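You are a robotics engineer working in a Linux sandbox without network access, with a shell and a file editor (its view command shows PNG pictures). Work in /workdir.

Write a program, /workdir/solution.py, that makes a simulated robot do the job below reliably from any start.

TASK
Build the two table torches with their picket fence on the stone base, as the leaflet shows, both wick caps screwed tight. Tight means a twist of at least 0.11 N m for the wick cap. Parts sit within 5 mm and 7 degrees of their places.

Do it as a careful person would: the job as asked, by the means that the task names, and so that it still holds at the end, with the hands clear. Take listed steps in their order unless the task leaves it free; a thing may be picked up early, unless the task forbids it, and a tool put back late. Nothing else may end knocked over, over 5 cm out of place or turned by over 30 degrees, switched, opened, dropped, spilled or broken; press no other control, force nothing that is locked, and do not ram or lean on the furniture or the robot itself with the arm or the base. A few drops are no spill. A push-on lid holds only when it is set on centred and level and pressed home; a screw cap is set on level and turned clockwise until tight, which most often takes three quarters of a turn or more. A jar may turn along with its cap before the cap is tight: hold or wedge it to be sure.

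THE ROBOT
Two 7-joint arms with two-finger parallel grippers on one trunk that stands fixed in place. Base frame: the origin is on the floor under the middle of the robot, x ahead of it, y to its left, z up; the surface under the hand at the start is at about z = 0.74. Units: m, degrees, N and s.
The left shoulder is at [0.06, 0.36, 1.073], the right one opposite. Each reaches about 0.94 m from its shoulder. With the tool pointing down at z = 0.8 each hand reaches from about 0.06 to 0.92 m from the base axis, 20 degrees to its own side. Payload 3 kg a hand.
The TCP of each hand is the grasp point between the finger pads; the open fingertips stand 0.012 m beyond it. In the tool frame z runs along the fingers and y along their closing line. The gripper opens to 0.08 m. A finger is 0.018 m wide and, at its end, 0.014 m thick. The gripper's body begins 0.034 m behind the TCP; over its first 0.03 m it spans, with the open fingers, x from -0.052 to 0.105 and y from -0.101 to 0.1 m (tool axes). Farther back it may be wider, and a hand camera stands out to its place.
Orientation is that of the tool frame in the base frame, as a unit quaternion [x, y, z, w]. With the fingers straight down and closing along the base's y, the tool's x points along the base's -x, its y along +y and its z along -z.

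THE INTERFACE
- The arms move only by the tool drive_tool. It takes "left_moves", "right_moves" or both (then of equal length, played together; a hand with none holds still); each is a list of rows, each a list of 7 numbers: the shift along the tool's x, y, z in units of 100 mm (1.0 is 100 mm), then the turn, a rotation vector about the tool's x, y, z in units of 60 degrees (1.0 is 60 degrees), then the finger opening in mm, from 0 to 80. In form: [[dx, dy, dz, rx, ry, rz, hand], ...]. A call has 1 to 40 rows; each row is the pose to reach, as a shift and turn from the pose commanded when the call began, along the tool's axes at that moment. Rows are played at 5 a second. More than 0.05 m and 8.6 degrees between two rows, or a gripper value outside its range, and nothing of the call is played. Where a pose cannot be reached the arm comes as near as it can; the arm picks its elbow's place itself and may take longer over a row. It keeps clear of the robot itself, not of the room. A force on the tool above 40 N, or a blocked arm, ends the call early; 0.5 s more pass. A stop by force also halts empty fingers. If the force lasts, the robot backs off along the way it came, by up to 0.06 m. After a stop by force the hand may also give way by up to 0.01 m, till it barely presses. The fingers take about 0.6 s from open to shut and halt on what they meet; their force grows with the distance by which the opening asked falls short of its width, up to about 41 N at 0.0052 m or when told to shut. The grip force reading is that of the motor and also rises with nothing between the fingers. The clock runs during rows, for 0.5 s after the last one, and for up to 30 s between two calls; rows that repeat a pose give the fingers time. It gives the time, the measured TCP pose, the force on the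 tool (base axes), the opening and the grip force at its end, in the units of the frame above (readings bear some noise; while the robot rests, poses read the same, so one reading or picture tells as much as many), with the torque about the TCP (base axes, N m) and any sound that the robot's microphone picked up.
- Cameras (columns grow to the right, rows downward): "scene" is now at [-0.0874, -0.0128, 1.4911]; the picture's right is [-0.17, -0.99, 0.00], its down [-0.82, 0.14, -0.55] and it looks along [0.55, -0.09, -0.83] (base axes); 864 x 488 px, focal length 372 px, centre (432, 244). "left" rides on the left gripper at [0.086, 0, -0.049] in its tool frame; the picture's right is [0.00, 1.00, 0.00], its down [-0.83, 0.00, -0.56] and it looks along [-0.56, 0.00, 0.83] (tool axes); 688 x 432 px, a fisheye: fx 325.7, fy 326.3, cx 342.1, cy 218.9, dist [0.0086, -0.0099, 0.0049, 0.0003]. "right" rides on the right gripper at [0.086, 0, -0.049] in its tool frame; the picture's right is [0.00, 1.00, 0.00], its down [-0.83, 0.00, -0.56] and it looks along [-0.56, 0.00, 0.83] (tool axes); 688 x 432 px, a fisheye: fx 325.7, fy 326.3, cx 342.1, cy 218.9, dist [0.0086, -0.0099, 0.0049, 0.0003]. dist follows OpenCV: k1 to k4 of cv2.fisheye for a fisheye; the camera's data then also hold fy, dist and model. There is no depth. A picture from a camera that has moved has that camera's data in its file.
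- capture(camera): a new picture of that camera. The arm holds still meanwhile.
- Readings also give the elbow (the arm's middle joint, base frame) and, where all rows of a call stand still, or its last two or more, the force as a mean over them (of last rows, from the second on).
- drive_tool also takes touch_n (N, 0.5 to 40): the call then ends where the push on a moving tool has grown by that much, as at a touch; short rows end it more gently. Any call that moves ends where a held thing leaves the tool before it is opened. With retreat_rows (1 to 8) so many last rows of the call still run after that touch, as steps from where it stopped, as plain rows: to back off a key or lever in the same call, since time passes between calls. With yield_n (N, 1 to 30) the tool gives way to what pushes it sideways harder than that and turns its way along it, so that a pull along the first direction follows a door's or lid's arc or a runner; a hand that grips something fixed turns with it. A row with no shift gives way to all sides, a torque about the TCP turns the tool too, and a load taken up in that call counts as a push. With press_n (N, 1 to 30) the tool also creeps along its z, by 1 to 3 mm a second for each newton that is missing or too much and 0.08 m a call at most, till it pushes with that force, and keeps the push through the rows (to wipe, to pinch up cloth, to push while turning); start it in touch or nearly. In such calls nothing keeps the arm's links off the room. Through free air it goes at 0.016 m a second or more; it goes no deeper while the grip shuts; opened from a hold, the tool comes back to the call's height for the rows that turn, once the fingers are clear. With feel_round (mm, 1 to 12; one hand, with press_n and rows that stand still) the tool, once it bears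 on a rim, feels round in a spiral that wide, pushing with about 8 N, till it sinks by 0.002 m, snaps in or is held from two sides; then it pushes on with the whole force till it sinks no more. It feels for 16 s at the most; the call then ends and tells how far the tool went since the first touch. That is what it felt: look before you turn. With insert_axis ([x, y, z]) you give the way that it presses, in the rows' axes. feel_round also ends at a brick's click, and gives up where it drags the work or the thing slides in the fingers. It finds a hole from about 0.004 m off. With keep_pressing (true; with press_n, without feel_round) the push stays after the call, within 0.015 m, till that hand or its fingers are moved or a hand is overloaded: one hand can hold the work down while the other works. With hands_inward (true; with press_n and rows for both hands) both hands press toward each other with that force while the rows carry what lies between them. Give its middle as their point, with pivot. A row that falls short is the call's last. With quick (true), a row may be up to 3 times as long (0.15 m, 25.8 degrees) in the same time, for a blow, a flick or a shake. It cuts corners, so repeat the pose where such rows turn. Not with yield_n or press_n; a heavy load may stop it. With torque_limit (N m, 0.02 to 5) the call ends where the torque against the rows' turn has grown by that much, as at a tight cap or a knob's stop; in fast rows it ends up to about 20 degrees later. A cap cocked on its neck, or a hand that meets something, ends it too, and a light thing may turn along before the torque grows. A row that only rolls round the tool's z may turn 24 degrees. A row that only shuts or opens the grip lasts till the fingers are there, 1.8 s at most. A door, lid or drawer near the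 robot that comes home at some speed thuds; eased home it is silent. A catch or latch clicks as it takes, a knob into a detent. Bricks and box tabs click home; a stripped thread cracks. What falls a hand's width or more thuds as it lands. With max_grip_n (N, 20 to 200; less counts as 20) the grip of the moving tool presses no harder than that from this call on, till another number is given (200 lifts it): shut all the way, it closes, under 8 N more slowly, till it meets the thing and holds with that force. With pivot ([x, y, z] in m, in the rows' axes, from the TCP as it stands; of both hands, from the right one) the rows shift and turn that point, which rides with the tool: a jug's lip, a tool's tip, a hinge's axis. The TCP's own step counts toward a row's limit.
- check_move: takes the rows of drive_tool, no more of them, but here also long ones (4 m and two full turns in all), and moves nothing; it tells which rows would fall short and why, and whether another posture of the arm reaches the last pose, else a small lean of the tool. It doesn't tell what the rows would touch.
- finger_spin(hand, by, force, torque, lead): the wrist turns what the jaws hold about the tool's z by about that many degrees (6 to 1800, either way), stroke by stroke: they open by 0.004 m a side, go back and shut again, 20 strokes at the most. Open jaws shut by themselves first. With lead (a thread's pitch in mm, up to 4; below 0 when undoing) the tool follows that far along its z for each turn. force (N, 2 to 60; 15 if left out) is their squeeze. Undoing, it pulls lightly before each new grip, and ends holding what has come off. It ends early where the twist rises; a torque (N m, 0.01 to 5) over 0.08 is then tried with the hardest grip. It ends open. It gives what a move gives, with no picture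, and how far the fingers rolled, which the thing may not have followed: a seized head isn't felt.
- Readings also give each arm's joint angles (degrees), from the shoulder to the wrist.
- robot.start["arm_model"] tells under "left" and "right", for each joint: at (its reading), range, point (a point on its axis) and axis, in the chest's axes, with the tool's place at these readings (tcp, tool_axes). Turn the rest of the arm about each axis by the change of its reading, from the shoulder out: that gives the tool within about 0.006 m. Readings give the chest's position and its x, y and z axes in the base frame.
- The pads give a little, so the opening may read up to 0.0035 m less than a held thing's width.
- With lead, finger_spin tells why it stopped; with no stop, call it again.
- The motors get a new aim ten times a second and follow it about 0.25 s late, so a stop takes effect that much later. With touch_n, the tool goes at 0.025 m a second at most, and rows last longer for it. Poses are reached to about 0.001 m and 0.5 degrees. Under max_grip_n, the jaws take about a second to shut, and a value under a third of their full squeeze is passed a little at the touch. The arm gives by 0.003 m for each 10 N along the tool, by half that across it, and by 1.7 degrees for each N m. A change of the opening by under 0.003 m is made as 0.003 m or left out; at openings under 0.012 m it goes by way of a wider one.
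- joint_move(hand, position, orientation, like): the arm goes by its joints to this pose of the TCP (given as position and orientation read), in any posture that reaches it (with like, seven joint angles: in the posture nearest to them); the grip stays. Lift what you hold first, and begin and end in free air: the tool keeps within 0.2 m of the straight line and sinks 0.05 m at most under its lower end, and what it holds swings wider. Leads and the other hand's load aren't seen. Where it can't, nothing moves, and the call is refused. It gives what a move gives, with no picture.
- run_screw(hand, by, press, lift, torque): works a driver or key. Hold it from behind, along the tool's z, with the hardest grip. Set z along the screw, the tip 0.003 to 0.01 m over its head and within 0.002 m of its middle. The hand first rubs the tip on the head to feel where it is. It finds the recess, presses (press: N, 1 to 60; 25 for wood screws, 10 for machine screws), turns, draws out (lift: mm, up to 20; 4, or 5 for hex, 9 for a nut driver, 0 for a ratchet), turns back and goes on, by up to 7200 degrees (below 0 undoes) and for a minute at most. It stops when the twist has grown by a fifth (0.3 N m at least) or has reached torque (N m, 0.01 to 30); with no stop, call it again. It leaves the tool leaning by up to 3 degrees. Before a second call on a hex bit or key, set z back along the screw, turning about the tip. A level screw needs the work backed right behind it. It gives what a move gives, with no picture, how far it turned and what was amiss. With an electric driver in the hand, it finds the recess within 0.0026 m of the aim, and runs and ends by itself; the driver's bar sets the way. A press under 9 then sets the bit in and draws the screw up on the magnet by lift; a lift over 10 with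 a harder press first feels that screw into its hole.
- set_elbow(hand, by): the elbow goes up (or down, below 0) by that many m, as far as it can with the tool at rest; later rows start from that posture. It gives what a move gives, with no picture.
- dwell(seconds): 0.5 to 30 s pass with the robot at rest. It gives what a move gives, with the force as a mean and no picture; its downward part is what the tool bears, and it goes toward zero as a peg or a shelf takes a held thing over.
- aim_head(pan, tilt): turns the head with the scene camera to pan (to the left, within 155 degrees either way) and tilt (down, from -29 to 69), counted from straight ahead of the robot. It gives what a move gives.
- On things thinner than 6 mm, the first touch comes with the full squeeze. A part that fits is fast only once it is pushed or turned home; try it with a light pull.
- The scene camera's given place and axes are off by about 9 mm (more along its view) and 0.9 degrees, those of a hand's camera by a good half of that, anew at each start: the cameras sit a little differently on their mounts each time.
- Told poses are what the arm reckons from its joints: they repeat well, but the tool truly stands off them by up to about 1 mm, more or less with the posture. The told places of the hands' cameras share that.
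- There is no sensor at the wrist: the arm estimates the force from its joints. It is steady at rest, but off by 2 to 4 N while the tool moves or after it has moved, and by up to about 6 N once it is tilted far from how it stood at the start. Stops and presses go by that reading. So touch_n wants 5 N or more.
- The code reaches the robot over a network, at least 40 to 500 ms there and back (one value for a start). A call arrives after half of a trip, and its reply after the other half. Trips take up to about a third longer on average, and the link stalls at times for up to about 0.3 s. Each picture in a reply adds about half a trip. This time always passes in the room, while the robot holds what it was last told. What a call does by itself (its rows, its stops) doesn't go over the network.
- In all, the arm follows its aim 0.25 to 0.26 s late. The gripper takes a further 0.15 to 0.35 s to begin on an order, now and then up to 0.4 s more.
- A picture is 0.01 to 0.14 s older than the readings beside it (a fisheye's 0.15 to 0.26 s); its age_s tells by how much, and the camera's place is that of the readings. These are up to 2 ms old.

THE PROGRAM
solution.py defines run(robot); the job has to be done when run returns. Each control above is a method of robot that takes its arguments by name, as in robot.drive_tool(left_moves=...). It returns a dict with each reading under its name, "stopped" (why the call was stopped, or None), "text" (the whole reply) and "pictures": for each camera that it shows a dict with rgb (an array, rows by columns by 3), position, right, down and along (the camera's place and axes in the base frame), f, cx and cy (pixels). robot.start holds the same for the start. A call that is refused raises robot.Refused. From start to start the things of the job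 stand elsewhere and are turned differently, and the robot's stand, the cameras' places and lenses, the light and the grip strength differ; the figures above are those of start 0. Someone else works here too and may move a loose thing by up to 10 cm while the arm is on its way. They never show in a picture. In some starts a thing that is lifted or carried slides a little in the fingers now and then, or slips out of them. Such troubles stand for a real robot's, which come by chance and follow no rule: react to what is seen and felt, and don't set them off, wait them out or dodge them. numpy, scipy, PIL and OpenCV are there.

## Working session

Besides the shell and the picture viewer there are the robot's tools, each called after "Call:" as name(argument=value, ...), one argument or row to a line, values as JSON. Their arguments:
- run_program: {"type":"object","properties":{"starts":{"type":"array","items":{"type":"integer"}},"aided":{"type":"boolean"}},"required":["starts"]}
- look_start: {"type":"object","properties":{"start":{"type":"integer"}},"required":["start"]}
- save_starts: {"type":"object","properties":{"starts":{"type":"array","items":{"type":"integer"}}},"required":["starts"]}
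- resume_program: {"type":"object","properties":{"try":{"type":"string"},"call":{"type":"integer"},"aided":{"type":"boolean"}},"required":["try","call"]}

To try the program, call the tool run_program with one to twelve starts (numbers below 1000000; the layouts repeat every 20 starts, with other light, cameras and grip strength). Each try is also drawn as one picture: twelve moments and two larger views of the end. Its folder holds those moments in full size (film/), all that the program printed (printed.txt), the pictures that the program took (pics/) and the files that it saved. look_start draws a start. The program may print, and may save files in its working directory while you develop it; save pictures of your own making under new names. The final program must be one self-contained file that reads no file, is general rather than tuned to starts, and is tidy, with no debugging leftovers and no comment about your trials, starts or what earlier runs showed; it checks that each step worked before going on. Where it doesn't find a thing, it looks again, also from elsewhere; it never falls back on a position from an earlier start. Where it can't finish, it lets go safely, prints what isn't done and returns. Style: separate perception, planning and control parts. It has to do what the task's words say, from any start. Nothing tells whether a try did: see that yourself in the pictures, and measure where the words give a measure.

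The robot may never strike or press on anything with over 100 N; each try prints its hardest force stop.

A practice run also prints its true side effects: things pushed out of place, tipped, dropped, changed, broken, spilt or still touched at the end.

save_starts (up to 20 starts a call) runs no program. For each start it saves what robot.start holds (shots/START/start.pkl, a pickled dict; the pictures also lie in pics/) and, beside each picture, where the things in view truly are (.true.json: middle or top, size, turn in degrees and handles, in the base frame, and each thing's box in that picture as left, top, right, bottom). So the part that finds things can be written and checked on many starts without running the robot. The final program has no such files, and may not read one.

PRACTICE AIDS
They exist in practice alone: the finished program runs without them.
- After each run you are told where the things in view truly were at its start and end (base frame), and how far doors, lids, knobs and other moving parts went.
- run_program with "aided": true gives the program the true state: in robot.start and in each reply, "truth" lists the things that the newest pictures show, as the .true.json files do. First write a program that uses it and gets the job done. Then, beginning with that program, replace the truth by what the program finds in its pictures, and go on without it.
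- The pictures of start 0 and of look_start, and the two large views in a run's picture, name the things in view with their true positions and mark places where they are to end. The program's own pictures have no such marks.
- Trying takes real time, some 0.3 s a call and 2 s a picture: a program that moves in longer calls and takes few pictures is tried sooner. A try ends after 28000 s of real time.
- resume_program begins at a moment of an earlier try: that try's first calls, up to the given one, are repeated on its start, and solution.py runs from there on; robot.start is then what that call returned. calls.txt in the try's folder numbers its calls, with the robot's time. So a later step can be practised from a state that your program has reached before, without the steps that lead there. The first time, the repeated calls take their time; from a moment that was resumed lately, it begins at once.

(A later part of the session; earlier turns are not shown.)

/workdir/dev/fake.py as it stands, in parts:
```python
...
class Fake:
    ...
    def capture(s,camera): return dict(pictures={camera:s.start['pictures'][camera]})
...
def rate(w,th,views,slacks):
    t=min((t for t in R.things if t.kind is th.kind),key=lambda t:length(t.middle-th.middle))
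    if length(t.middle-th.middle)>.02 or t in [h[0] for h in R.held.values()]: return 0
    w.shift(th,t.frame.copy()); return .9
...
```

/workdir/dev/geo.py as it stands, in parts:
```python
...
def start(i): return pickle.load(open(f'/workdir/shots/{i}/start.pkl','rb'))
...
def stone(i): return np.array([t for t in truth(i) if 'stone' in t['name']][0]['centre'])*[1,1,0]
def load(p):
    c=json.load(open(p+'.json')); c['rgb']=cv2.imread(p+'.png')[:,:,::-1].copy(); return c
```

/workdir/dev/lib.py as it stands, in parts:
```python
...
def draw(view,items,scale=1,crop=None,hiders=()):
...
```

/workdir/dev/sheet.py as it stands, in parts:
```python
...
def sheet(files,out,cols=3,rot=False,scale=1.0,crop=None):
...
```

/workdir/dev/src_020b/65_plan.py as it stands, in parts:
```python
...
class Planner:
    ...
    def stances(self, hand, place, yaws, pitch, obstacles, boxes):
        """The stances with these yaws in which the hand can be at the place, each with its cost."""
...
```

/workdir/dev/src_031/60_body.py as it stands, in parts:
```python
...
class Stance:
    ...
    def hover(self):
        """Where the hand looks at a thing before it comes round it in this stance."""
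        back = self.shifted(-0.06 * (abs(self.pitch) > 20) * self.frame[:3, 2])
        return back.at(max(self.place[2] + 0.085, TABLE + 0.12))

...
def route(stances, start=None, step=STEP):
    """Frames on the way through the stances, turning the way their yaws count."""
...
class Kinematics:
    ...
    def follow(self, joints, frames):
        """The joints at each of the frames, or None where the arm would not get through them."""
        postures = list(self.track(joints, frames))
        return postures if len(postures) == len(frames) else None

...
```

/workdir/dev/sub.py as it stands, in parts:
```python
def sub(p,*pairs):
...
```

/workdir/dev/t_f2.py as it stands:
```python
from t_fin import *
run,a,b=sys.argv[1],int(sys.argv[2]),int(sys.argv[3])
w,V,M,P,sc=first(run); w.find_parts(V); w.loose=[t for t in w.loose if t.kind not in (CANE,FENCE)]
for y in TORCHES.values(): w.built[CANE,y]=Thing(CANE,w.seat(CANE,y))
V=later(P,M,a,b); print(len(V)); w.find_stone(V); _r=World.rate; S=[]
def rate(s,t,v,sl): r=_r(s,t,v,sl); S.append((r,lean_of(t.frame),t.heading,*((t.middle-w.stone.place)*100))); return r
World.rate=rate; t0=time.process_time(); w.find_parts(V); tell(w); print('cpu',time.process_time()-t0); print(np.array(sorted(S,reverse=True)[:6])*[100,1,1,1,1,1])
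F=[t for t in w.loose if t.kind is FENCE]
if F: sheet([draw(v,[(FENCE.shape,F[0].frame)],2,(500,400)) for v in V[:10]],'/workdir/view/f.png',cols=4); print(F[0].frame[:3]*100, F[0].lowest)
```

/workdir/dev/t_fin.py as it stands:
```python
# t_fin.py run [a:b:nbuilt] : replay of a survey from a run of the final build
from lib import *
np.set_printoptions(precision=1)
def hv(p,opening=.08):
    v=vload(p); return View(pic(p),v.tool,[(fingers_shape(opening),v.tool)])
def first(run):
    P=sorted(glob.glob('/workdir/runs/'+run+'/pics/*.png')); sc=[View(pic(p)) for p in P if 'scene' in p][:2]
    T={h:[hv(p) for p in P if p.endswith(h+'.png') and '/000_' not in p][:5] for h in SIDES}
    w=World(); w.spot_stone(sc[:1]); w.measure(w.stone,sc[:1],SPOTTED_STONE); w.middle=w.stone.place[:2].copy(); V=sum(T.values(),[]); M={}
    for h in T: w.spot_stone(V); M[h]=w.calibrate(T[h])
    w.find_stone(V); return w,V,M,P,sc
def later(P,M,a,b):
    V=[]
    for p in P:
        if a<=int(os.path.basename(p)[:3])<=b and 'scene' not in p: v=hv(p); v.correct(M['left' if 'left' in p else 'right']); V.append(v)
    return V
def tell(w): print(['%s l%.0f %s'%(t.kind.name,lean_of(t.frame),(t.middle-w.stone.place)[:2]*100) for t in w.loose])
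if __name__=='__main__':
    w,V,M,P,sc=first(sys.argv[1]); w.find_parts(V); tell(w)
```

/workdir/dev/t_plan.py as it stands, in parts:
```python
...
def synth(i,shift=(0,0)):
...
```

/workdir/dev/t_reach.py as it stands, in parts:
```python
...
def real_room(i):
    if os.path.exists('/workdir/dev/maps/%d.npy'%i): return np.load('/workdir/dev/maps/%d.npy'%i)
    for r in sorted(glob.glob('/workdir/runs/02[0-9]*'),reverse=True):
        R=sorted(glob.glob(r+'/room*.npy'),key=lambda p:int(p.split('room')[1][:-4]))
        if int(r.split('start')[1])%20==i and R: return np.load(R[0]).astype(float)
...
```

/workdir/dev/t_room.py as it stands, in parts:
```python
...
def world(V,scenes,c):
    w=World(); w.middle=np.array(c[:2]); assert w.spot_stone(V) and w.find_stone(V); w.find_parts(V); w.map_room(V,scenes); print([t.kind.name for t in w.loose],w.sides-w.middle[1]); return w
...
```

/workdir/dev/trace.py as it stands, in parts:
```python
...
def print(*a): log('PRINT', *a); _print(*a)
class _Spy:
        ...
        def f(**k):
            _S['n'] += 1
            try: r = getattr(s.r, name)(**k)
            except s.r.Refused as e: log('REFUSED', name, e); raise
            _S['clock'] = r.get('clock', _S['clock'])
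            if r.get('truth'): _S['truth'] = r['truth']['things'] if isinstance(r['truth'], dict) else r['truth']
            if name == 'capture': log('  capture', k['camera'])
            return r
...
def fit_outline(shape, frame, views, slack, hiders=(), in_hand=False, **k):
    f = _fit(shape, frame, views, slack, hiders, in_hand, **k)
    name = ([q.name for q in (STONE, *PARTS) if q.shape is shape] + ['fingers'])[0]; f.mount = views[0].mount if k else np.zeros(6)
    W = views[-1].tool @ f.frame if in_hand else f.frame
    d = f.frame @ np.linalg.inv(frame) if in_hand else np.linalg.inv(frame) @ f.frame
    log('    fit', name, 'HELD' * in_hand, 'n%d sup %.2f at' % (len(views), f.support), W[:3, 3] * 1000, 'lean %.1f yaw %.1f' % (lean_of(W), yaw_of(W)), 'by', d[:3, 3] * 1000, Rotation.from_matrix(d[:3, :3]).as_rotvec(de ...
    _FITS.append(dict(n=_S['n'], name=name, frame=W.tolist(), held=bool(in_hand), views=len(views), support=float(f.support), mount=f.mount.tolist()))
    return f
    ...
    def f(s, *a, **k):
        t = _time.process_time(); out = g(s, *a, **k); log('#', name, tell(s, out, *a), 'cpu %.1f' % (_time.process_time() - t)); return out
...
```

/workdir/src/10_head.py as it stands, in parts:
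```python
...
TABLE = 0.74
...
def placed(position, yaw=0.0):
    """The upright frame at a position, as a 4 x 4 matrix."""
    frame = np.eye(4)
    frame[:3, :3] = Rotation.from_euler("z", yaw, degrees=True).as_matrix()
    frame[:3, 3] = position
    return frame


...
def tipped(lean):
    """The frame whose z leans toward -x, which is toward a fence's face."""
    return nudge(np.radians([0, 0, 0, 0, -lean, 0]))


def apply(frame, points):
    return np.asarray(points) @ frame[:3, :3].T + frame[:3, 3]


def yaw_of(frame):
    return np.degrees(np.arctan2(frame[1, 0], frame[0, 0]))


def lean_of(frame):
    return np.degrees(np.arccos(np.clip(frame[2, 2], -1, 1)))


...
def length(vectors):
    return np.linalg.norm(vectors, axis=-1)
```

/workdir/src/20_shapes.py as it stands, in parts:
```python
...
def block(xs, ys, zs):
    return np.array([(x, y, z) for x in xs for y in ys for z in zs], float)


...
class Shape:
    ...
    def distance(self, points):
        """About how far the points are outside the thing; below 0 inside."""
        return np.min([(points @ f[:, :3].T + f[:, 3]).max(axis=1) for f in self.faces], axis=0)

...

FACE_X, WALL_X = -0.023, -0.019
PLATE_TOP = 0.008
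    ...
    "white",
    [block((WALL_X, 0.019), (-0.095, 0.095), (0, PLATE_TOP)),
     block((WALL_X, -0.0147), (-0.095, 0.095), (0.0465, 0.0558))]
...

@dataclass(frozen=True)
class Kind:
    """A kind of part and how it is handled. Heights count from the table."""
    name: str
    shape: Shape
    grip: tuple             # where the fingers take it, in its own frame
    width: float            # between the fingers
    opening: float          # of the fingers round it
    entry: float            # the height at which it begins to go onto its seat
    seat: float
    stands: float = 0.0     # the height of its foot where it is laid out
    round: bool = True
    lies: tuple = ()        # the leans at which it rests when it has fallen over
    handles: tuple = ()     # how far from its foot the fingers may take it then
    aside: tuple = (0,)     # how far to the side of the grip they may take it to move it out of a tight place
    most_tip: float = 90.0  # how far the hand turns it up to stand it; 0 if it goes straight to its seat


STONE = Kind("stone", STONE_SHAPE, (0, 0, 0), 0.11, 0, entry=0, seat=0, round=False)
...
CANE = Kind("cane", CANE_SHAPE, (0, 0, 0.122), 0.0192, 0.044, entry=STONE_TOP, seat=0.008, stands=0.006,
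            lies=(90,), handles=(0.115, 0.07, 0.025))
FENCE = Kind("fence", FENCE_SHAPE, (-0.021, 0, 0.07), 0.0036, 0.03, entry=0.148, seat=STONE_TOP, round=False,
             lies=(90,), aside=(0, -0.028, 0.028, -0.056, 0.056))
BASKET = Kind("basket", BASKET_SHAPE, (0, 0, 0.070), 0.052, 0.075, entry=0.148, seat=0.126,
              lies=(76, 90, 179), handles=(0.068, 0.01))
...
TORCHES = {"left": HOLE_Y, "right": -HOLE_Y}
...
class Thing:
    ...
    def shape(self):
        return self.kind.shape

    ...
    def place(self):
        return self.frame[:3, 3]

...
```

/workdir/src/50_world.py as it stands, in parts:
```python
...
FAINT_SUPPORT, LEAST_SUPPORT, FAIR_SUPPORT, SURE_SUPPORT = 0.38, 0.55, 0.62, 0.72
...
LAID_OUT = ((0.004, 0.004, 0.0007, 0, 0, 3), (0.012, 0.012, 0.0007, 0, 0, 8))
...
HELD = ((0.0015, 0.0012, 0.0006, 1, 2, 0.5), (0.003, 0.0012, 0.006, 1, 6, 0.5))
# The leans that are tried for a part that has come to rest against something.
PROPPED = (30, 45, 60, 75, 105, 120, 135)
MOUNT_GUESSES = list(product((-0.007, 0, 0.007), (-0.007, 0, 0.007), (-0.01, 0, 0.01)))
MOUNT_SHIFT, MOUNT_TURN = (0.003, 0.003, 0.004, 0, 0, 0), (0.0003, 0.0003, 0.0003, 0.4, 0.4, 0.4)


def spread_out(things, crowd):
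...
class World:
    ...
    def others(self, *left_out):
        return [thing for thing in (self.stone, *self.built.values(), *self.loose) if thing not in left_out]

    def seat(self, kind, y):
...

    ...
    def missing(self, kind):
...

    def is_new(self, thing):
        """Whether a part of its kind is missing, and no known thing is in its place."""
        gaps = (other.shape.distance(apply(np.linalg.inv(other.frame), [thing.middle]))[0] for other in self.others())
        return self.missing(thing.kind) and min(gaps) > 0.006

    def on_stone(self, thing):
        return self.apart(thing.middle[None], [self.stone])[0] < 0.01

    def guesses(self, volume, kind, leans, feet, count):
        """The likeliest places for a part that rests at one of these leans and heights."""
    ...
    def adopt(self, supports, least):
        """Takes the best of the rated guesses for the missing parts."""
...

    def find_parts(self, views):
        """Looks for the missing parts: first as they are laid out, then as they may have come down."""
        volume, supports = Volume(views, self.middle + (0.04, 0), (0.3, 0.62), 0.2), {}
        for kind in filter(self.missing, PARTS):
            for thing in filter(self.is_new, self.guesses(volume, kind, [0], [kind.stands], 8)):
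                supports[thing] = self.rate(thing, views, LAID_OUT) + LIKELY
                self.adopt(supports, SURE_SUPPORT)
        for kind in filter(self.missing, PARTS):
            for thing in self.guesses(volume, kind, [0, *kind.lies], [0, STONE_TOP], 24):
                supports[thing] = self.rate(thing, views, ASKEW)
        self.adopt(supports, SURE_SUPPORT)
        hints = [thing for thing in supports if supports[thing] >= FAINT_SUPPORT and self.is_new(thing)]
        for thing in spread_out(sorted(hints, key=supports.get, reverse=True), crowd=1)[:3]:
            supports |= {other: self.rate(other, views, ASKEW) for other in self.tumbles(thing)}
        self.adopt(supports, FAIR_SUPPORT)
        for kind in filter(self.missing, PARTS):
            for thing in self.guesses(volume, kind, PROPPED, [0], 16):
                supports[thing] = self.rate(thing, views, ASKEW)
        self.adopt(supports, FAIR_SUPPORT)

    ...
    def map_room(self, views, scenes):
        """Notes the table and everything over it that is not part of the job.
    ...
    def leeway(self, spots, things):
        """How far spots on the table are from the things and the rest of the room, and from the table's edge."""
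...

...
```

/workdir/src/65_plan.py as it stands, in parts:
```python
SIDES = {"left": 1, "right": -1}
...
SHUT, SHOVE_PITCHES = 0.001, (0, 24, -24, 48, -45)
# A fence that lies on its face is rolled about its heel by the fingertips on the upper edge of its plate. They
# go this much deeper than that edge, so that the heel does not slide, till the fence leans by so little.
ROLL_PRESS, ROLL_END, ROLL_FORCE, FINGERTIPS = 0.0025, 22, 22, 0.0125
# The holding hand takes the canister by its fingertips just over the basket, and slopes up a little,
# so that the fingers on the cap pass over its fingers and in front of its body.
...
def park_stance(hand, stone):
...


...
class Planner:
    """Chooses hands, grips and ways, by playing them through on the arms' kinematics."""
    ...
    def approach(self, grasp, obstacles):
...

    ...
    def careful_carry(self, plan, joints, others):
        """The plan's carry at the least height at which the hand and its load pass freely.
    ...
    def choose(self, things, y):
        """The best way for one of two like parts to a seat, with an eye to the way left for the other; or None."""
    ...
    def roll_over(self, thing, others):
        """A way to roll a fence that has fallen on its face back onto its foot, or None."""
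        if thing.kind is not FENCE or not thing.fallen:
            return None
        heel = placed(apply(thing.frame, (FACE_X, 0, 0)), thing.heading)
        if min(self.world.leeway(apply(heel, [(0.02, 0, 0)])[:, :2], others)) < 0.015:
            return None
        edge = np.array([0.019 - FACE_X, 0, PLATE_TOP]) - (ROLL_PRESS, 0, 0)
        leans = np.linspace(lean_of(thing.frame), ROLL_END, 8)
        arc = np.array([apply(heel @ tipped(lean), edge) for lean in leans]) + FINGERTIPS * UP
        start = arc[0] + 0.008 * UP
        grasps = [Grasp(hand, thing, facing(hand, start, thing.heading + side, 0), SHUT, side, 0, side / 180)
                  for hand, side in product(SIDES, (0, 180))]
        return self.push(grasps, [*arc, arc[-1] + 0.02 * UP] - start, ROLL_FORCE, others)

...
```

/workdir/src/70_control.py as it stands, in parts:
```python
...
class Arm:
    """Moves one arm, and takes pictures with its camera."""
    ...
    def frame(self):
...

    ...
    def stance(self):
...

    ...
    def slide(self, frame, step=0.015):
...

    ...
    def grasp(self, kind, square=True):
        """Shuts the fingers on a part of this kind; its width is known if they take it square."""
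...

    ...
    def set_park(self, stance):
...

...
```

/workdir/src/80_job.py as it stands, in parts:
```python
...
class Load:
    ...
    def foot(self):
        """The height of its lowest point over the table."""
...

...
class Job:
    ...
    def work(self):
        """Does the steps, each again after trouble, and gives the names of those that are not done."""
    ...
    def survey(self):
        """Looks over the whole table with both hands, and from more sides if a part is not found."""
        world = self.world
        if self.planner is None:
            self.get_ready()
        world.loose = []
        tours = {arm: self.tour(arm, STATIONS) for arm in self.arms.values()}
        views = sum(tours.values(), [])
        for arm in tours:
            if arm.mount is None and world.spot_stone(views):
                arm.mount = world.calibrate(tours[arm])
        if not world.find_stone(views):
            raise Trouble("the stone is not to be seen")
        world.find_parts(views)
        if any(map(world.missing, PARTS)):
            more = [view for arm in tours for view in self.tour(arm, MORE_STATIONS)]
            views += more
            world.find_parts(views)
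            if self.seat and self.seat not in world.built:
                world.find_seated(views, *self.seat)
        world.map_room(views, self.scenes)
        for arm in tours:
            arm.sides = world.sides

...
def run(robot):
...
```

Call:
run_program(
  starts=[2002,2018],
  aided=true,
)

```text
start 2002: the program ran to its end; ended at 100 s after 48 calls; force stops 0; side effects: none; picture: runs/036_start2002/film.png
truly, at the start (base frame, m): small picket fence middle [0.499, 0.037, 0.779], turned -86.0 degrees; bamboo cane middle [0.576, 0.343, 0.816], turned -75.0 degrees; torch basket middle [0.467, 0.247, 0.784], turned -113.0 degrees; torch canister middle [0.54, -0.204, 0.773], turned -143.0 degrees; bamboo cane middle [0.592, 0.281, 0.816], turned -75.0 degrees; torch basket middle [0.498, 0.47, 0.784], turned 70.0 degrees; torch canister middle [0.534, -0.311, 0.773], turned -3.0 degrees; wick cap middle [0.696, -0.211, 0.756], turned 167.0 degrees; wick cap middle [0.614, -0.194, 0.756], turned -146.0 degrees; pink rugby ball middle [0.75, 0.41, 0.796], turned -87.0 degrees; cane holder middle [0.584, 0.312, 0.755], turned -75.0 degrees; torch base stone middle [0.6, 0.03, 0.758], turned -90.0 degrees; leaflet middle [0.911, -0.264, 0.873], turned -104.0 degrees
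truly, at the end (base frame, m): small picket fence middle [0.487, 0.037, 0.779], turned -86.0 degrees; bamboo cane middle [0.576, 0.343, 0.816], turned -75.0 degrees; torch basket middle [0.467, 0.247, 0.784], turned -113.0 degrees; torch canister middle [0.54, -0.204, 0.773], turned -143.0 degrees; bamboo cane middle [0.592, 0.281, 0.816], turned -75.0 degrees; torch basket middle [0.498, 0.47, 0.784], turned 70.0 degrees; torch canister middle [0.534, -0.311, 0.773], turned -3.0 degrees; wick cap middle [0.696, -0.211, 0.756], turned 167.0 degrees; wick cap middle [0.614, -0.194, 0.756], turned -146.0 degrees; cane holder middle [0.584, 0.312, 0.755], turned -75.0 degrees; pink rugby ball middle [0.75, 0.41, 0.796], turned -87.0 degrees; leaflet middle [0.911, -0.264, 0.873], turned -104.0 degrees

start 2018: the program ran to its end; ended at 185 s after 66 calls; force stops 0; side effects: none; picture: runs/036_start2018/film.png
truly, at the start (base frame, m): small picket fence middle [0.637, -0.007, 0.779], turned -99.0 degrees; bamboo cane middle [0.76, 0.268, 0.816], turned -76.0 degrees; torch basket middle [0.624, 0.2, 0.784], turned 130.0 degrees; torch canister middle [0.73, -0.271, 0.773], turned 24.0 degrees; bamboo cane middle [0.775, 0.205, 0.816], turned -76.0 degrees; torch basket middle [0.632, 0.297, 0.784], turned 2.0 degrees; torch canister middle [0.596, -0.255, 0.773], turned -98.0 degrees; wick cap middle [0.723, -0.199, 0.756], turned 39.0 degrees; wick cap middle [0.642, -0.181, 0.756], turned 178.0 degrees; torch base stone middle [0.75, -0.02, 0.758], turned -90.0 degrees; cane holder middle [0.768, 0.237, 0.755], turned -76.0 degrees
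truly, at the end (base frame, m): small picket fence middle [0.621, -0.004, 0.779], turned -100.0 degrees; bamboo cane middle [0.76, 0.268, 0.816], turned -76.0 degrees; torch basket middle [0.624, 0.2, 0.784], turned 130.0 degrees; torch canister middle [0.73, -0.271, 0.773], turned 24.0 degrees; bamboo cane middle [0.775, 0.205, 0.816], turned -76.0 degrees; torch basket middle [0.632, 0.297, 0.784], turned 2.0 degrees; torch canister middle [0.596, -0.255, 0.773], turned -98.0 degrees; wick cap middle [0.723, -0.199, 0.756], turned 39.0 degrees; wick cap middle [0.642, -0.181, 0.756], turned 178.0 degrees; cane holder middle [0.768, 0.237, 0.755], turned -76.0 degrees
```

```bash
cd /workdir; for s in 2002 2018; do echo == $s; grep -v "capture" runs/036_start$s/log.txt | grep -A30 "way_to_seat" | cut -c1-260; done
```

```text
== 2002
[29 39] # way_to_seat l fence at [-10.   1.] l0 y-85 p0 sk0 o30 -> [0. 0.] l0 y-90 p0 z0.846 cost 0.94 via 00 cpu 0.1
[30 57]   l drive p=[478.7  35.6 896.6] yaw -85.9 pit 0.2 w=29.6 F=[0.2, -0.6, -0.5] j=[1, 15, 37, 131, -15, 37, -38]
[31 57]     fit fence  n1 sup 0.82 at [501.3  37.4 740.7] lean 0.0 yaw 4.0 by [ 0.  -0.2  0. ] [ 0.   0.  -0.1] ERR [0.3 0.2 0.9] tilt 0
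[31 57]     fit fence  n1 sup 0.81 at [501.3  37.4 740.7] lean 0.0 yaw 4.0 by [ 0.1 -0.2  0. ] [ 0.   0.  -0.1] ERR [0.3 0.2 0.9] tilt 0
[32 62]   l drive T p=[480.3  35.9 810.7] yaw -85.8 pit 0.1 w=29.6 F=[-0.1, -1.2, 0.6] j=[7, 27, 28, 130, -26, 28, -30]
[33 66]   l drive p=[421.1  32.4 810.4] yaw -86.2 pit -0.3 w=29.6 F=[2.2, -0.2, 0.7] j=[10, 22, 29, 138, -27, 24, -24]
[34 68]   l drive p=[420.5  32.3 889.8] yaw -86.2 pit -0.3 w=29.6 F=[-0.3, -0.7, 0.7] j=[3, 10, 39, 140, -12, 33, -36]
[35 68]     fit fence  n1 sup 0.67 at [474.4  35.3 763.5] lean 90.0 yaw 4.1 by [-0.2 -0.2 -6. ] [0.1 0.  0. ] ERR [0.2 0.5 0.5] tilt 90
[35 68] seen 0.6684074367173386
[36 70]   l drive p=[ 419.8   31.8 1055.3] yaw -86.2 pit -0.3 w=29.6 F=[-0.3, -0.2, 0.2] j=[2, -12, 39, 131, 8, 58, -50]
[36 70] # way_home (0, 0) cpu 0.0
[37 74]   l drive p=[ 551.   387.8 1079.4] yaw -0.0 pit 0.1 w=29.6 F=[0.7, -0.5, 0.0] j=[-25, -11, 21, 128, 4, 61, -7]
[37 74] # roll_over ('fence', ('left', array([466.4,  34.7, 800.5]), np.float64(4.053251531515031), 0, [[0.0, 0.0, -8.0], [7.0, 0.0, -7.0], [14.0, 1.0, -8.0], [20.0, 1.0, -9.0], [26.0, 2.0, -12.0], [32.0, 2.0, -15.0], [37.0, 3.0, -20.0], [42.0, 3.0, -25.0], [4
[38 77]   l drive p=[464.7  34.6 885.3] yaw 4.2 pit -0.1 w=0.0 F=[0.7, -0.5, -0.1] j=[-7, 18, 45, 133, -21, 36, 58]
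[39 77]     fit fence  n1 sup 0.67 at [474.6  35.8 763.5] lean 90.0 yaw 4.1 by [ 0.   0.5 -0.2] [0. 0. 0.] ERR [0.4 1.  0.5] tilt 90
[39 77]     fit fence  n1 sup 0.67 at [474.6  35.8 763.5] lean 90.0 yaw 4.1 by [ 0.   0.5 -0.2] [0. 0. 0.] ERR [0.4 1.  0.5] tilt 90
[40 82]   l drive T p=[466.7  35.3 801.2] yaw 3.7 pit 0.0 w=0.0 F=[1.3, -0.4, 0.5] j=[2, 30, 33, 131, -34, 28, 66]
[41 84]   l drive T p=[474.1  35.7 795.9] yaw 4.2 pit -0.0 w=0.0 F=[0.0, -1.5, 8.4] j=[3, 31, 32, 129, -35, 28, 67]
[43 89]   l drive T p=[507.7  39.  772.3] yaw 4.2 pit -0.1 w=0.0 F=[0.3, 0.0, 0.6] j=[4, 36, 29, 123, -36, 29, 65]
[44 94]   l drive T p=[507.8  37.4 880.2] yaw 3.8 pit 0.0 w=0.0 F=[1.1, -0.2, -0.3] j=[-5, 23, 41, 126, -24, 39, 56]
[45 96]   l drive p=[507.9  37.4 880.2] yaw 3.8 pit 0.0 w=29.9 F=[1.2, -0.4, -0.2] j=[-5, 23, 41, 126, -24, 39, 56]
[46 98]   l drive p=[ 507.8   36.4 1055.4] yaw 3.8 pit 0.0 w=29.9 F=[0.3, -1.0, 0.6] j=[-12, 3, 48, 119, -2, 60, 41]
[46 98] # way_home (0, 0) cpu 0.0
[47 100]   l drive p=[ 549.9  388.3 1080.5] yaw 0.0 pit 0.1 w=29.9 F=[-0.4, -1.8, -0.7] j=[-28, -11, 24, 129, 5, 62, -7]
[48 100] pushed True
[48 100] END cpu 16
== 2018
[47 105] # way_to_seat r fence at [-11.   1.] l0 y81 p0 sk0 o30 -> [0. 0.] l0 y89 p0 z0.846 cost 0.95 via 00 cpu 0.2
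[48 139]   r drive p=[621.8  -4.3 896.4] yaw 81.1 pit 0.1 w=30.4 F=[-1.3, -1.1, 0.9] j=[5, 36, 32, 100, -24, 51, -34]
[49 139]     fit fence  n1 sup 0.77 at [639.1  -7.7 740.3] lean 0.0 yaw -8.8 by [-1.1  0.   0. ] [ 0.  0. -0.] ERR [ 0.2 -0.4  0.5] tilt 0
[49 139]     fit fence  n1 sup 0.77 at [639.1  -7.7 740.3] lean 0.0 yaw -8.8 by [-1.1  0.   0. ] [ 0.  0. -0.] ERR [ 0.2 -0.4  0.5] tilt 0
[50 145]   r drive T p=[618.2  -5.1 810.3] yaw 81.1 pit 0.1 w=30.4 F=[-0.4, -0.6, 1.6] j=[7, 45, 29, 100, -29, 43, -31]
[51 149]   r drive p=[559.2   4.6 809.9] yaw 81.2 pit 0.1 w=30.4 F=[-0.9, -0.9, 0.5] j=[7, 39, 29, 110, -30, 38, -26]
[52 151]   r drive p=[559.1   5.  889.9] yaw 81.1 pit 0.1 w=30.4 F=[-1.3, -2.0, 2.8] j=[4, 30, 34, 111, -24, 45, -30]
[53 151]     fit fence  n1 sup 0.73 at [612.   -3.  762.8] lean 90.0 yaw -8.9 by [-0.4  0.5 -5.4] [-0.1  0.  -0. ] ERR [ 0.2 -0.9 -0.2] tilt 90
[53 151] seen 0.7258366603785054
[54 153]   r drive p=[ 559.2    5.3 1055.3] yaw 81.2 pit 0.0 w=30.4 F=[0.0, -1.2, 1.5] j=[0, 16, 40, 104, -12, 64, -37]
[54 153] # way_home (0, 0) cpu 0.0
[55 156]   r drive p=[ 551.2 -372.2 1079.9] yaw 0.2 pit 0.2 w=30.4 F=[-1.3, -1.6, 0.6] j=[-26, -11, 24, 129, 5, 61, -6]
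[55 156] # roll_over ('fence', ('left', array([604. ,  -1.8, 799.8]), np.float64(-8.88747498384052), 0, [[0.0, 0.0, -8.0], [7.0, -1.0, -7.0], [13.0, -2.0, -8.0], [20.0, -3.0, -9.0], [26.0, -4.0, -12.0], [32.0, -5.0, -15.0], [37.0, -6.0, -20.0], [41.0, -6.0, -2
[56 160]   l drive p=[604.6  -1.4 884.1] yaw -9.1 pit -0.0 w=0.0 F=[1.1, -1.5, -0.7] j=[4, 36, 33, 102, -25, 49, 40]
[57 160]     fit fence  n1 sup 0.67 at [612.6  -2.8 762.8] lean 90.0 yaw -8.9 by [ 0.   0.3 -0.6] [-0.  0. -0.] ERR [ 0.8 -0.7 -0.2] tilt 90
[57 160]     fit fence  n1 sup 0.68 at [612.6  -2.8 762.8] lean 90.0 yaw -8.9 by [ 0.   0.3 -0.6] [-0.  0. -0.] ERR [ 0.8 -0.7 -0.2] tilt 90
[58 166]   l drive T p=[605.   -1.5 800.1] yaw -8.6 pit -0.0 w=0.0 F=[-0.6, 0.4, 0.6] j=[7, 45, 29, 101, -31, 42, 44]
[59 168]   l drive T p=[612.4  -2.8 796. ] yaw -9.1 pit 0.1 w=0.0 F=[-1.3, 2.0, 5.6] j=[8, 46, 28, 99, -31, 42, 43]
[61 173]   l drive T p=[644.5  -7.7 771.4] yaw -9.1 pit -0.1 w=0.0 F=[0.2, 1.4, 1.0] j=[10, 53, 26, 90, -31, 45, 40]
[62 178]   l drive T p=[646.   -7.7 879.1] yaw -8.6 pit -0.1 w=0.0 F=[0.2, 0.8, -0.2] j=[6, 43, 32, 92, -26, 53, 38]
[63 180]   l drive p=[646.   -7.6 879.1] yaw -8.6 pit 0.0 w=30.0 F=[0.4, 0.4, 0.9] j=[6, 43, 32, 92, -26, 53, 38]
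[64 182]   l drive p=[ 645.7   -8.7 1055.4] yaw -8.6 pit -0.0 w=30.0 F=[-0.3, 0.6, -0.7] j=[5, 31, 35, 83, -18, 72, 34]
[64 182] # way_home (0, 0) cpu 0.0
[65 185]   l drive p=[ 550.   328.6 1080.1] yaw -0.1 pit 0.2 w=30.0 F=[1.5, -0.1, 0.5] j=[-23, -11, 25, 129, 5, 61, 0]
[66 185] pushed True
[66 185] END cpu 149
```

```bash
cd /workdir; grep "# find_parts\|# map_room" runs/036_start2018/log.txt | cut -c1-300; grep "fit " runs/036_start2018/log.txt | awk '{print $1,$4,$7}' | sort -k1,2 -k3nr | awk '{k=$1" "$2; if(c[k]++<5) s[k]=s[k]" "$3} END{for(k in s) print k, c[k], s[k]}' | sort
cat > dev/t_skim.py <<'E'
import sys; L=list(map(int,sys.argv[1:])); sys.argv[1:]=['0']
from t_reach import *
for i in L:
    w,pl=synth(i); c=w.stone.place; w.room=real_room(i)
    for y in TORCHES.values(): w.built[CANE,y]=Thing(CANE,w.seat(CANE,y))
    w.loose=[t for t in w.loose if t.kind is not CANE]; f=[t for t in w.loose if t.kind is FENCE][0]
    p=pl.choose([f],0.0); w.loose.remove(f); g=p.grasp
    q=pl.kinematics[g.hand].follow(g.approach.joints,route([g.approach.stances[-1],g.stance.hover(),g.stance]))[-1]
    t0=time.time(); W=pl.careful_carry(p,q,w.others())
    print(i,(f.place-c)[:2]*100,'%.0f'%yaw_of(f.frame),g.hand[0],'p%d'%g.stance.pitch,' | '.join('%.1f,%.1f,%.1f y%.0f'%(*((s.place-c)*100),s.yaw) for s in W),'%.1fs'%(time.time()-t0),flush=True)
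E
cd dev; (python3 t_skim.py 0 1 2 3 4 5 6 7 8 9 > o1.txt 2>&1 & python3 t_skim.py 10 11 12 13 14 15 16 17 18 19 > o2.txt 2>&1; wait); cat o1.txt o2.txt
```

```text
[29 44] # find_parts ['cane 1,29', 'cane 3,23', 'fence -11,1', 'canister -2,-25', 'canister -15,-24', 'cap -3,-18', 'cap -11,-16', 'basket -13,22'] cpu 59.6
[47 105] # find_parts ['cane 1,29', 'cane 3,23', 'fence -11,1', 'canister -2,-25', 'canister -15,-24', 'cap -3,-18', 'cap -11,-16', 'basket -13,22', 'basket -12,32'] cpu 75.2
[47 105] # map_room (3828, ['leaflet', 'ball'], array([-550.,  635.]), None) cpu 7.5
[0 stone 1  0.96
[29 basket 204  0.68 0.67 0.67 0.67 0.64
[29 cane 4  0.86 0.86 0.83 0.80
[29 canister 3  0.92 0.87 0.86
[29 cap 4  0.77 0.76 0.74 0.74
[29 fence 2  0.70 0.70
[29 fingers 60  sup sup sup sup sup
[29 stone 7  0.97 0.97 0.96 0.92 0.87
[47 basket 184  0.62 0.61 0.61 0.60 0.59
[47 fingers 16  0.67 0.64 0.62 0.62 0.50
[49 fence 2  0.77 0.77
[53 fence 1  0.73
[57 fence 2  0.68 0.67
Traceback (most recent call last):
  File "/workdir/dev/t_skim.py", line 8, in <module>
    q=pl.kinematics[g.hand].follow(g.approach.joints,route([g.approach.stances[-1],g.stance.hover(),g.stance]))[-1]
      ~~~~~~~~~~~~~~~~~~~~~~~~~~~~~~~~~~~~~~~~~~~~~~~~~~~~~~~~~~~~~~~~~~~~~~~~~~~~~~~~~~~~~~~~~~~~~~~~~~~~~~~~~^^^^
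TypeError: 'NoneType' object is not subscriptable
10 [-13.   2.] 7 l p0 -15.4,1.9,11.5 y-83 | -13.1,0.0,11.5 y-90 | -13.1,0.0,25.1 y-90 | -2.1,0.0,25.1 y-90 0.2s
11 [-13.  -1.] 2 l p0 -15.2,-0.9,11.5 y-88 | -13.1,0.0,11.5 y-90 | -13.1,0.0,25.1 y-90 | -2.1,0.0,25.1 y-90 0.1s
12 [-13.  -8.] 161 l p0 -11.2,-8.7,25.1 y71 | -2.1,0.0,25.1 y-90 0.4s
13 [-12. -10.] -10 r p0 -14.2,-9.4,11.5 y80 | -13.1,0.0,11.5 y90 | -13.1,0.0,25.1 y90 | -2.1,0.0,25.1 y90 0.1s
14 [-12. -12.] 8 r p0 -13.7,-12.4,11.5 y98 | -13.1,-0.0,11.5 y90 | -13.1,-0.0,25.1 y90 | -2.1,-0.0,25.1 y90 0.1s
15 [-13.  -1.] 8 l p0 -14.8,-1.0,11.5 y-82 | -13.1,-0.0,11.5 y-90 | -13.1,-0.0,25.1 y-90 | -2.1,-0.0,25.1 y-90 0.1s
16 [-12.  -4.] -6 r p0 -14.3,-3.3,11.5 y84 | -13.1,0.0,11.5 y90 | -13.1,0.0,25.1 y90 | -2.1,0.0,25.1 y90 0.1s
17 [-12. -13.] 169 r p0 -10.0,-13.1,14.5 y-101 | -15.1,-0.0,14.5 y90 | -15.1,-0.0,25.1 y90 | -2.1,-0.0,25.1 y90 0.4s
18 [-11.   1.] -9 l p0 -13.2,1.6,11.5 y-99 | -13.1,-0.0,11.5 y-90 | -13.1,-0.0,25.1 y-90 | -2.1,-0.0,25.1 y-90 0.1s
19 [-15.   5.] -4 l p0 -17.0,5.2,11.5 y-94 | -13.1,0.0,11.5 y-90 | -13.1,0.0,25.1 y-90 | -2.1,0.0,25.1 y-90 0.1s
```

```bash
cd /workdir/dev; sed -i 's/^    q=pl.kin.*/    q=list(pl.kinematics[g.hand].track(g.approach.joints,route([g.approach.stances[-1],g.stance.hover(),g.stance])))[-1]/' t_skim.py; python3 t_skim.py 0 1 2 3 4 5 6 7 8 9 > o1.txt 2>&1 &
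cat > t_b.py <<'E'
from t_fin import *
w,V,M,P,sc=first('036_start2018')
for xy in ((0.624,0.2),(0.632,0.297)):
    t=Thing(BASKET,placed([*xy,TABLE])); print(w.rate(t,V,LAID_OUT),t.place*1000,[round(fit_outline(t.shape,t.frame,[v],(1e-4,)*3+(0,)*3).support,2) for v in V])
sheet([draw(v,[(t.shape,t.frame)],3,(340,340)) for v in V[:5]+V[7:10]]+[cv2.resize(v.rgb[::-1,::-1,::-1],(340,213)) for v in V[:2]+V[5:7]],'/workdir/view/f.png',cols=4)
E
python3 t_b.py; wait; cat o1.txt
```

```text
0.650379326807929 [624.2 198.4 739.2] [np.float64(0.7), np.float64(0.75), 0.0, np.float64(0.53), np.float64(0.64), np.float64(0.65), np.float64(0.64), np.float64(0.79), np.float64(0.6), 0.0]
0.5441711532435964 [632. 297. 740.] [np.float64(0.51), np.float64(0.56), 0.0, np.float64(0.51), np.float64(0.43), np.float64(0.6), np.float64(0.52), np.float64(0.53), np.float64(0.44), 0.0]
0 [-13.   9.] 14 l p0 -15.2,8.2,11.5 y-76 | -13.1,0.0,11.5 y-90 | -13.1,0.0,25.1 y-90 | -2.1,0.0,25.1 y-90 0.1s
1 [-15.   1.] -176 l p0 -13.0,1.1,14.5 y94 | -13.1,0.0,14.5 y-90 | -13.1,0.0,25.1 y-90 | -2.1,0.0,25.1 y-90 0.5s
2 [-10.   1.] 4 l p0 -12.0,0.6,11.5 y-86 | -13.1,-0.0,11.5 y-90 | -13.1,-0.0,25.1 y-90 | -2.1,-0.0,25.1 y-90 0.2s
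3 [-12.   2.] 174 r p0 -10.1,1.9,14.5 y-96 | -13.1,0.0,14.5 y90 | -13.1,0.0,25.1 y90 | -2.1,0.0,25.1 y90 0.7s
4 [-13. -13.] -170 r p0 -11.0,-12.5,25.1 y-80 | -2.1,-0.0,25.1 y90 0.7s
5 [-13.   0.] 7 l p0 -15.2,0.1,11.5 y-83 | -13.1,0.0,11.5 y-90 | -13.1,0.0,25.1 y-90 | -2.1,0.0,25.1 y-90 0.1s
6 [-12.  -5.] 6 l p0 -13.9,-5.0,11.5 y-84 | -13.1,0.0,11.5 y-90 | -13.1,0.0,25.1 y-90 | -2.1,0.0,25.1 y-90 0.2s
7 [-17.   0.] -6 l p0 -18.7,0.7,14.5 y-96 | -13.1,-0.0,14.5 y-90 | -13.1,-0.0,25.1 y-90 | -2.1,-0.0,25.1 y-90 0.2s
8 [-14. -12.] -7 r p0 -16.0,-11.7,11.5 y83 | -13.1,-0.0,11.5 y90 | -13.1,-0.0,25.1 y90 | -2.1,-0.0,25.1 y90 0.2s
9 [-14. -12.] -25 r p0 -15.6,-11.4,11.5 y65 | -13.1,0.0,11.5 y90 | -13.1,0.0,25.1 y90 | -2.1,0.0,25.1 y90 0.2s
```

View /workdir/view/f.png

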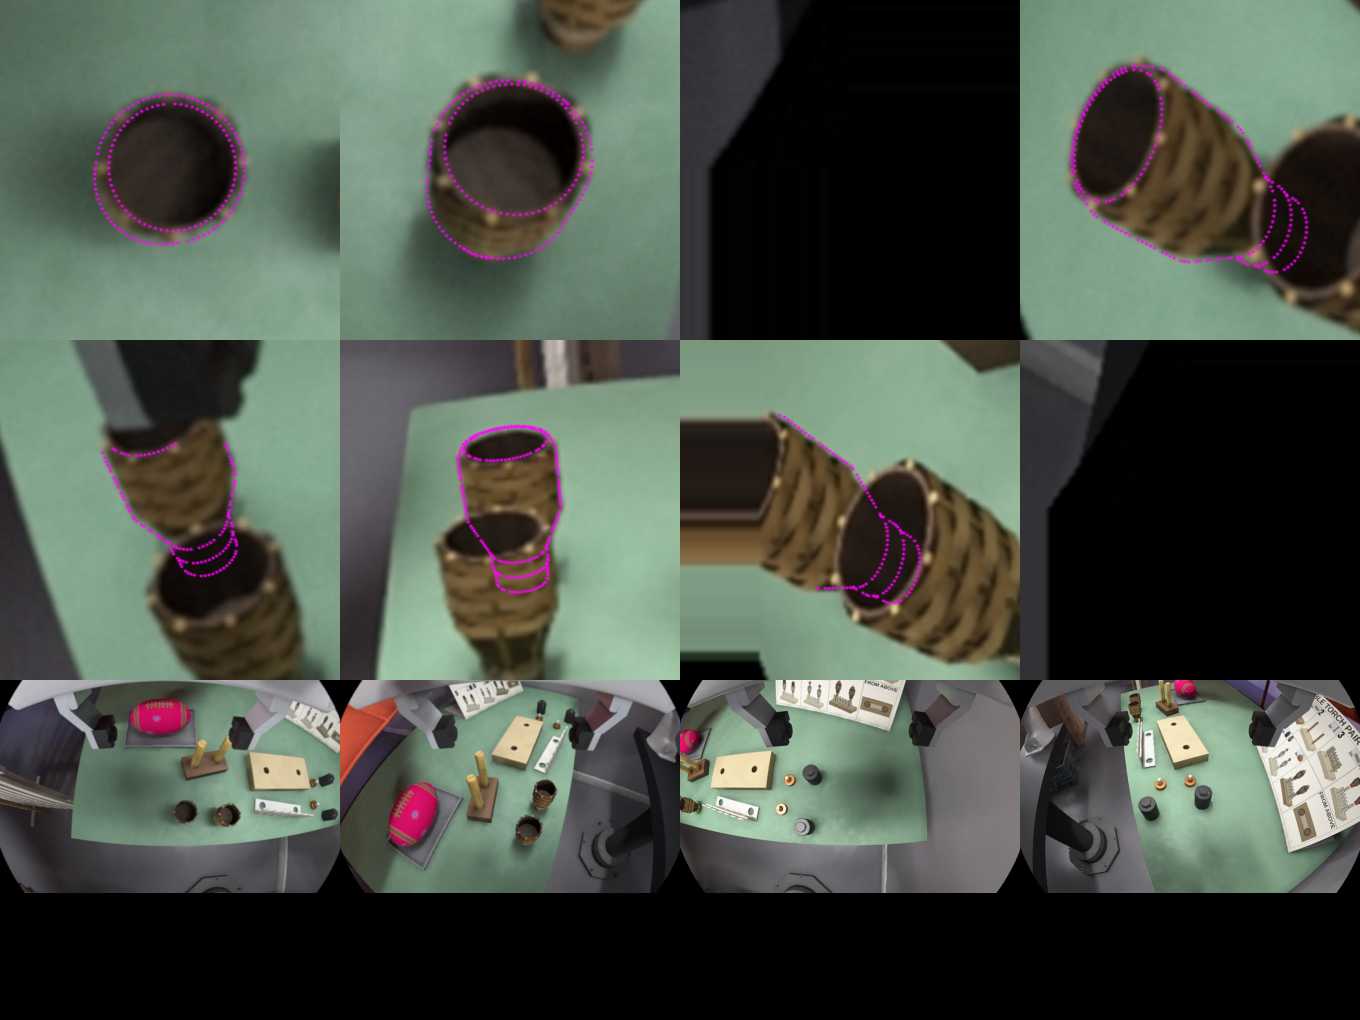

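```bash
cd /workdir/dev; python3 - <<'E'
from sub import sub
sub('src/20_shapes.py',('lies=(90,), aside=','lies=(90, -90, -118), aside='),
('FACE_X, WALL_X = -0.023, -0.019','FACE_X, WALL_X, BACK_X = -0.023, -0.019, 0.019'),('block((WALL_X, 0.019)','block((WALL_X, BACK_X)'))
sub('src/65_plan.py',
(('''# A fence that lies on its face is rolled''','''# The holding hand'''),'''# A fallen fence is rolled over the lower edge of its plate by the fingertips on the upper one. On its face and on
# its back: those two edges, and a lean from which it falls onto its foot.
ON_FACE = (FACE_X, 0, 0), (BACK_X, 0, PLATE_TOP), 22
ON_BACK = (BACK_X, 0, 0), (FACE_X, 0, 0), 42
# The fingertips go a little deeper than the upper edge, so that the lower one does not slide. From it to the TCP:
ROLL_PRESS, ROLL_FORCE, ROLL_TCP = 0.0025, 22, (0.004, 0, 0.0125)
'''),
(('''        """A way to roll a fence that''','''        start = arc[0] + 0.008'''),'''        """A way to roll a fallen fence back onto its foot, or None."""
        if thing.kind is not FENCE or not thing.fallen:
            return None
        lower, upper, end = ON_FACE if thing.frame[2, 0] > 0 else ON_BACK
        hinge = placed(apply(thing.frame, lower), thing.heading)
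        if min(self.world.leeway(apply(hinge, [(0.025, 0, 0)])[:, :2], others)) < 0.015:
            return None
        spoke = apply(np.linalg.inv(hinge) @ thing.frame, upper)
        spoke *= 1 - ROLL_PRESS / length(spoke)
        turns = np.linspace(0, max(lean_of(thing.frame) - end, 15), 8)
        arc = apply(hinge, [apply(tipped(-turn), spoke) + ROLL_TCP for turn in turns])
'''))
sub('src/50_world.py',
('''        """Looks for the missing parts: first as they are laid out, then as they may have come down."""''',
'''        """Looks for the missing parts, as they are laid out and then as they may have come down; gives its guesses."""'''),
('''        self.adopt(supports, FAIR_SUPPORT)

    def find_seated''','''        self.adopt(supports, FAIR_SUPPORT)
        return supports

    def find_seated'''))
sub('src/80_job.py',('''            world.find_parts(views)
            if self.seat and self.seat not in world.built:
                world.find_seated(views, *self.seat)
''','''            guesses = world.find_parts(views)
            if self.seat and self.seat not in world.built:
                world.find_seated(views, *self.seat)
            world.adopt(guesses, LEAST_SUPPORT)
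'''))
E
cat >> t_f2.py <<'E'
if F:
    from types import SimpleNamespace as NS
    w.map_room(V,sc); st=pickle.load(open('/workdir/shots/50%02d/start.pkl'%(int(run[-3:])%20),'rb')); A={h:Arm(NS(start=st),h) for h in SIDES}
    for h in A: A[h].set_park(park_stance(h,w.middle))
    p=Planner(A,w).roll_over(F[0],w.others(F[0])); print(p and (p.grasp.hand,p.grasp.stance.place*1000,p.grasp.stance.yaw,p.grasp.tightness,p.shifts*1000))
    open('/workdir/dev/x_r%s.py'%run[-3:],'w').write('_AM=%r\n_ST=np.array(%r)\n'%(st['arm_model'],w.stone.frame.tolist())+'''
def _x(robot):
    robot.start=dict(robot.start); robot.start.setdefault('arm_model',_AM)
    robot.start['pictures']=dict(scene=robot.capture(camera='scene')['pictures']['scene'])
    job=Job(robot); w=job.world
    w.stone=Thing(STONE,_ST.copy()); w.built={(CANE,y):Thing(CANE,w.seat(CANE,y)) for y in TORCHES.values()}
    steps=job.steps()[2:3]; job.steps=lambda: steps; globals()['ATTEMPTS']=2
    print(job.work())
_run=_x
''')
E
sed -i "s#'/workdir/view/f.png'#'/workdir/view/f%s.png'%run[-3:]#" t_f2.py
(python3 t_f2.py 034_start908 142 163 > o1.txt 2>&1 &  python3 t_f2.py 034_start902 143 166 > o2.txt 2>&1; wait); cat o1.txt o2.txt; grep -n "" ../runs/034_start902/calls.txt | sed -n 108,122p | tr '\n' ';'
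```

```text
10
['basket l0 [-1.8 40.6]', 'basket l0 [-1.9 26. ]', 'canister l0 [  3.4 -26.2]', 'canister l0 [-17.4 -30.3]', 'cap l0 [ -8.8 -26.3]', 'cap l0 [ -4.8 -31.9]', 'fence l91 [-15.6   2.4]']
cpu 72.322828768
[[  80.6   90.9    6.2  -15.6    2.4    4. ]
 [  40.    90.     7.5  -16.     2.9    5.9]
 [  38.6    0.  -172.5  -14.5    2.9    3.9]
 [  38.3   90.    82.5   27.    -4.1    2.3]
 [  38.2    0.  -172.5  -14.5    2.9    3.9]
 [  36.7    0.  -172.5  -15.     6.4    3.9]]
[[  0.3 -11.  -99.4  43.4]
 [-16.4  98.  -10.8   5.7]
 [ 98.6  16.4  -1.5  78. ]] 0.0015452225803658237
('left', array([430.6,  53.9, 817.1]), np.float64(6.225911498030285), np.float64(0.8668403220639248), array([[  0. ,   0. ,  -8. ],
       [  6.7,   0.7,  -7.2],
       [ 13.5,   1.5,  -7.5],
       [ 20.1,   2.2,  -9. ],
       [ 26.4,   2.9, -11.7],
       [ 32.1,   3.5, -15.3],
       [ 37.1,   4. , -19.9],
       [ 41.2,   4.5, -25.3],
       [ 41.2,   4.5,  -5.3]]))
10
['basket l0 [-10.2  44. ]', 'basket l0 [-13.4  21.8]', 'canister l0 [ -6.6 -34.3]', 'canister l0 [ -6.  -23.5]', 'cap l0 [  1.4 -22.5]', 'cap l0 [  9.6 -24.1]']
cpu 231.16088459499997
[[  46.7   90.     0.    -6.5    4.7    1.9]
 [  46.7   90.    -0.    -6.5    4.7    1.9]
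 [  42.3   90.  -180.    -4.     0.7    5.5]
 [  42.2   90.  -180.    -6.5    4.7    1.9]
 [  40.8   90.  -180.    -4.     4.7    5.9]
 [  40.7  118.  -180.    21.   -39.3    0.2]]
108:108 240.2 s capture;109:109 242.1 s drive_tool;110:110 244.0 s drive_tool;111:111 246.5 s drive_tool;112:112 248.4 s drive_tool;113:113 250.3 s drive_tool;114:114 253.9 s drive_tool;115:115 255.8 s drive_tool;116:116 256.2 s capture;117:117 259.4 s drive_tool;118:118 259.8 s capture;119:119 262.4 s drive_tool;120:120 262.8 s capture;121:121 266.2 s drive_tool;122:122 266.6 s capture;
```

```bash
cd /workdir/dev; python3 - <<'E'
from sub import sub
sub('src/20_shapes.py',('lies=(90, -90, -118), aside=','lies=(90, -90, -118), props=(40, 55, 72, -58, -73, -105), aside='),
('''    handles: tuple = () ''','''    props: tuple = PROPPED  # those that are tried for it where it has come to rest against something
    handles: tuple = () '''),
('''@dataclass(frozen=True)
class Kind:''','''PROPPED = (30, 45, 60, 75, 105, 120, 135)


@dataclass(frozen=True)
class Kind:'''))
sub('src/50_world.py',
('''# The leans that are tried for a part that has come to rest against something.
PROPPED = (30, 45, 60, 75, 105, 120, 135)
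''',''),('kind, PROPPED, [0], 16)','kind, kind.props, [0], 16)'),
('''        hints = [thing for thing in supports if supports[thing] >= FAINT_SUPPORT and self.is_new(thing)]''',
'''        hints = [thing for thing, support in supports.items()
                 if thing.kind.round and support >= FAINT_SUPPORT and self.is_new(thing)]'''))
E
python3 t_f2.py 034_start902 143 166; cd ..; awk 'length>120{print FILENAME": "FNR}' src/*.py
```

```text
10
['basket l0 [-10.2  44. ]', 'basket l0 [-13.4  21.8]', 'canister l0 [ -6.6 -34.3]', 'canister l0 [ -6.  -23.5]', 'cap l0 [  1.4 -22.5]', 'cap l0 [  9.6 -24.1]']
cpu 101.11742139
[[  46.7   90.     0.    -6.5    4.7    1.9]
 [  42.3   90.  -180.    -4.     0.7    5.5]
 [  40.8   90.  -180.    -4.     4.7    5.9]
 [  40.6   90.  -180.    -4.     1.2    5.9]
 [  39.    73.   -15.    22.   -15.3    3. ]
 [  38.    90.  -180.    -4.    -2.3    5.9]]
```

```bash
cd /workdir/dev; python3 - <<'E'
from sub import sub
sub('src/50_world.py',
(('''        """Whether a part of its kind is missing, and no known''','''    def on_stone'''),'''        """Whether a part of its kind is missing, and no known thing is in its place. A fence may reach round one."""
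        points = [thing.middle] if thing.kind.round else [thing.middle, thing.place]
        gaps = [other.shape.distance(apply(np.linalg.inv(other.frame), points)) for other in self.others()]
        return self.missing(thing.kind) and np.min(gaps, axis=0).max() > 0.006

'''))
E
python3 t_f2.py 034_start902 143 166; cd ..; awk 'length>120{print FILENAME": "FNR}' src/*.py
```

```text
10
['basket l0 [-10.2  44. ]', 'basket l0 [-13.4  21.8]', 'canister l0 [ -6.6 -34.3]', 'canister l0 [ -6.  -23.5]', 'cap l0 [  1.4 -22.5]', 'cap l0 [  9.6 -24.1]', 'fence l72 [-4.1  1. ]']
cpu 66.789756143
[[  69.7   72.4  179.3   -4.1    1.     3.3]
 [  47.7   90.  -180.    -4.     1.2    2.3]
 [  46.7   90.     0.    -6.5    4.7    1.9]
 [  40.6   90.  -180.    -4.     1.2    5.9]
 [  35.5    0.   -15.    21.   -39.3    3.9]
 [  34.7   90.     0.    -6.5   -2.3    1.9]]
[[ 30.2   1.3  95.3  52.1]
 [ -0.6 100.   -1.2   4. ]
 [-95.3  -0.2  30.2  76.1]] 0.002616558906923805
('left', array([511.1,  40.5, 801. ]), np.float64(-180.72232946022575), np.float64(3.1749656923612364e-06), array([[  0. ,   0. ,  -8. ],
       [ -2.8,   0. ,  -9. ],
       [ -5.5,   0.1, -10.2],
       [ -8.2,   0.1, -11.7],
       [-10.7,   0.1, -13.3],
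       [-13.1,   0.2, -15.1],
       [-15.3,   0.2, -17.1],
       [-17.4,   0.2, -19.2],
       [-17.4,   0.2,   0.8]]))
```

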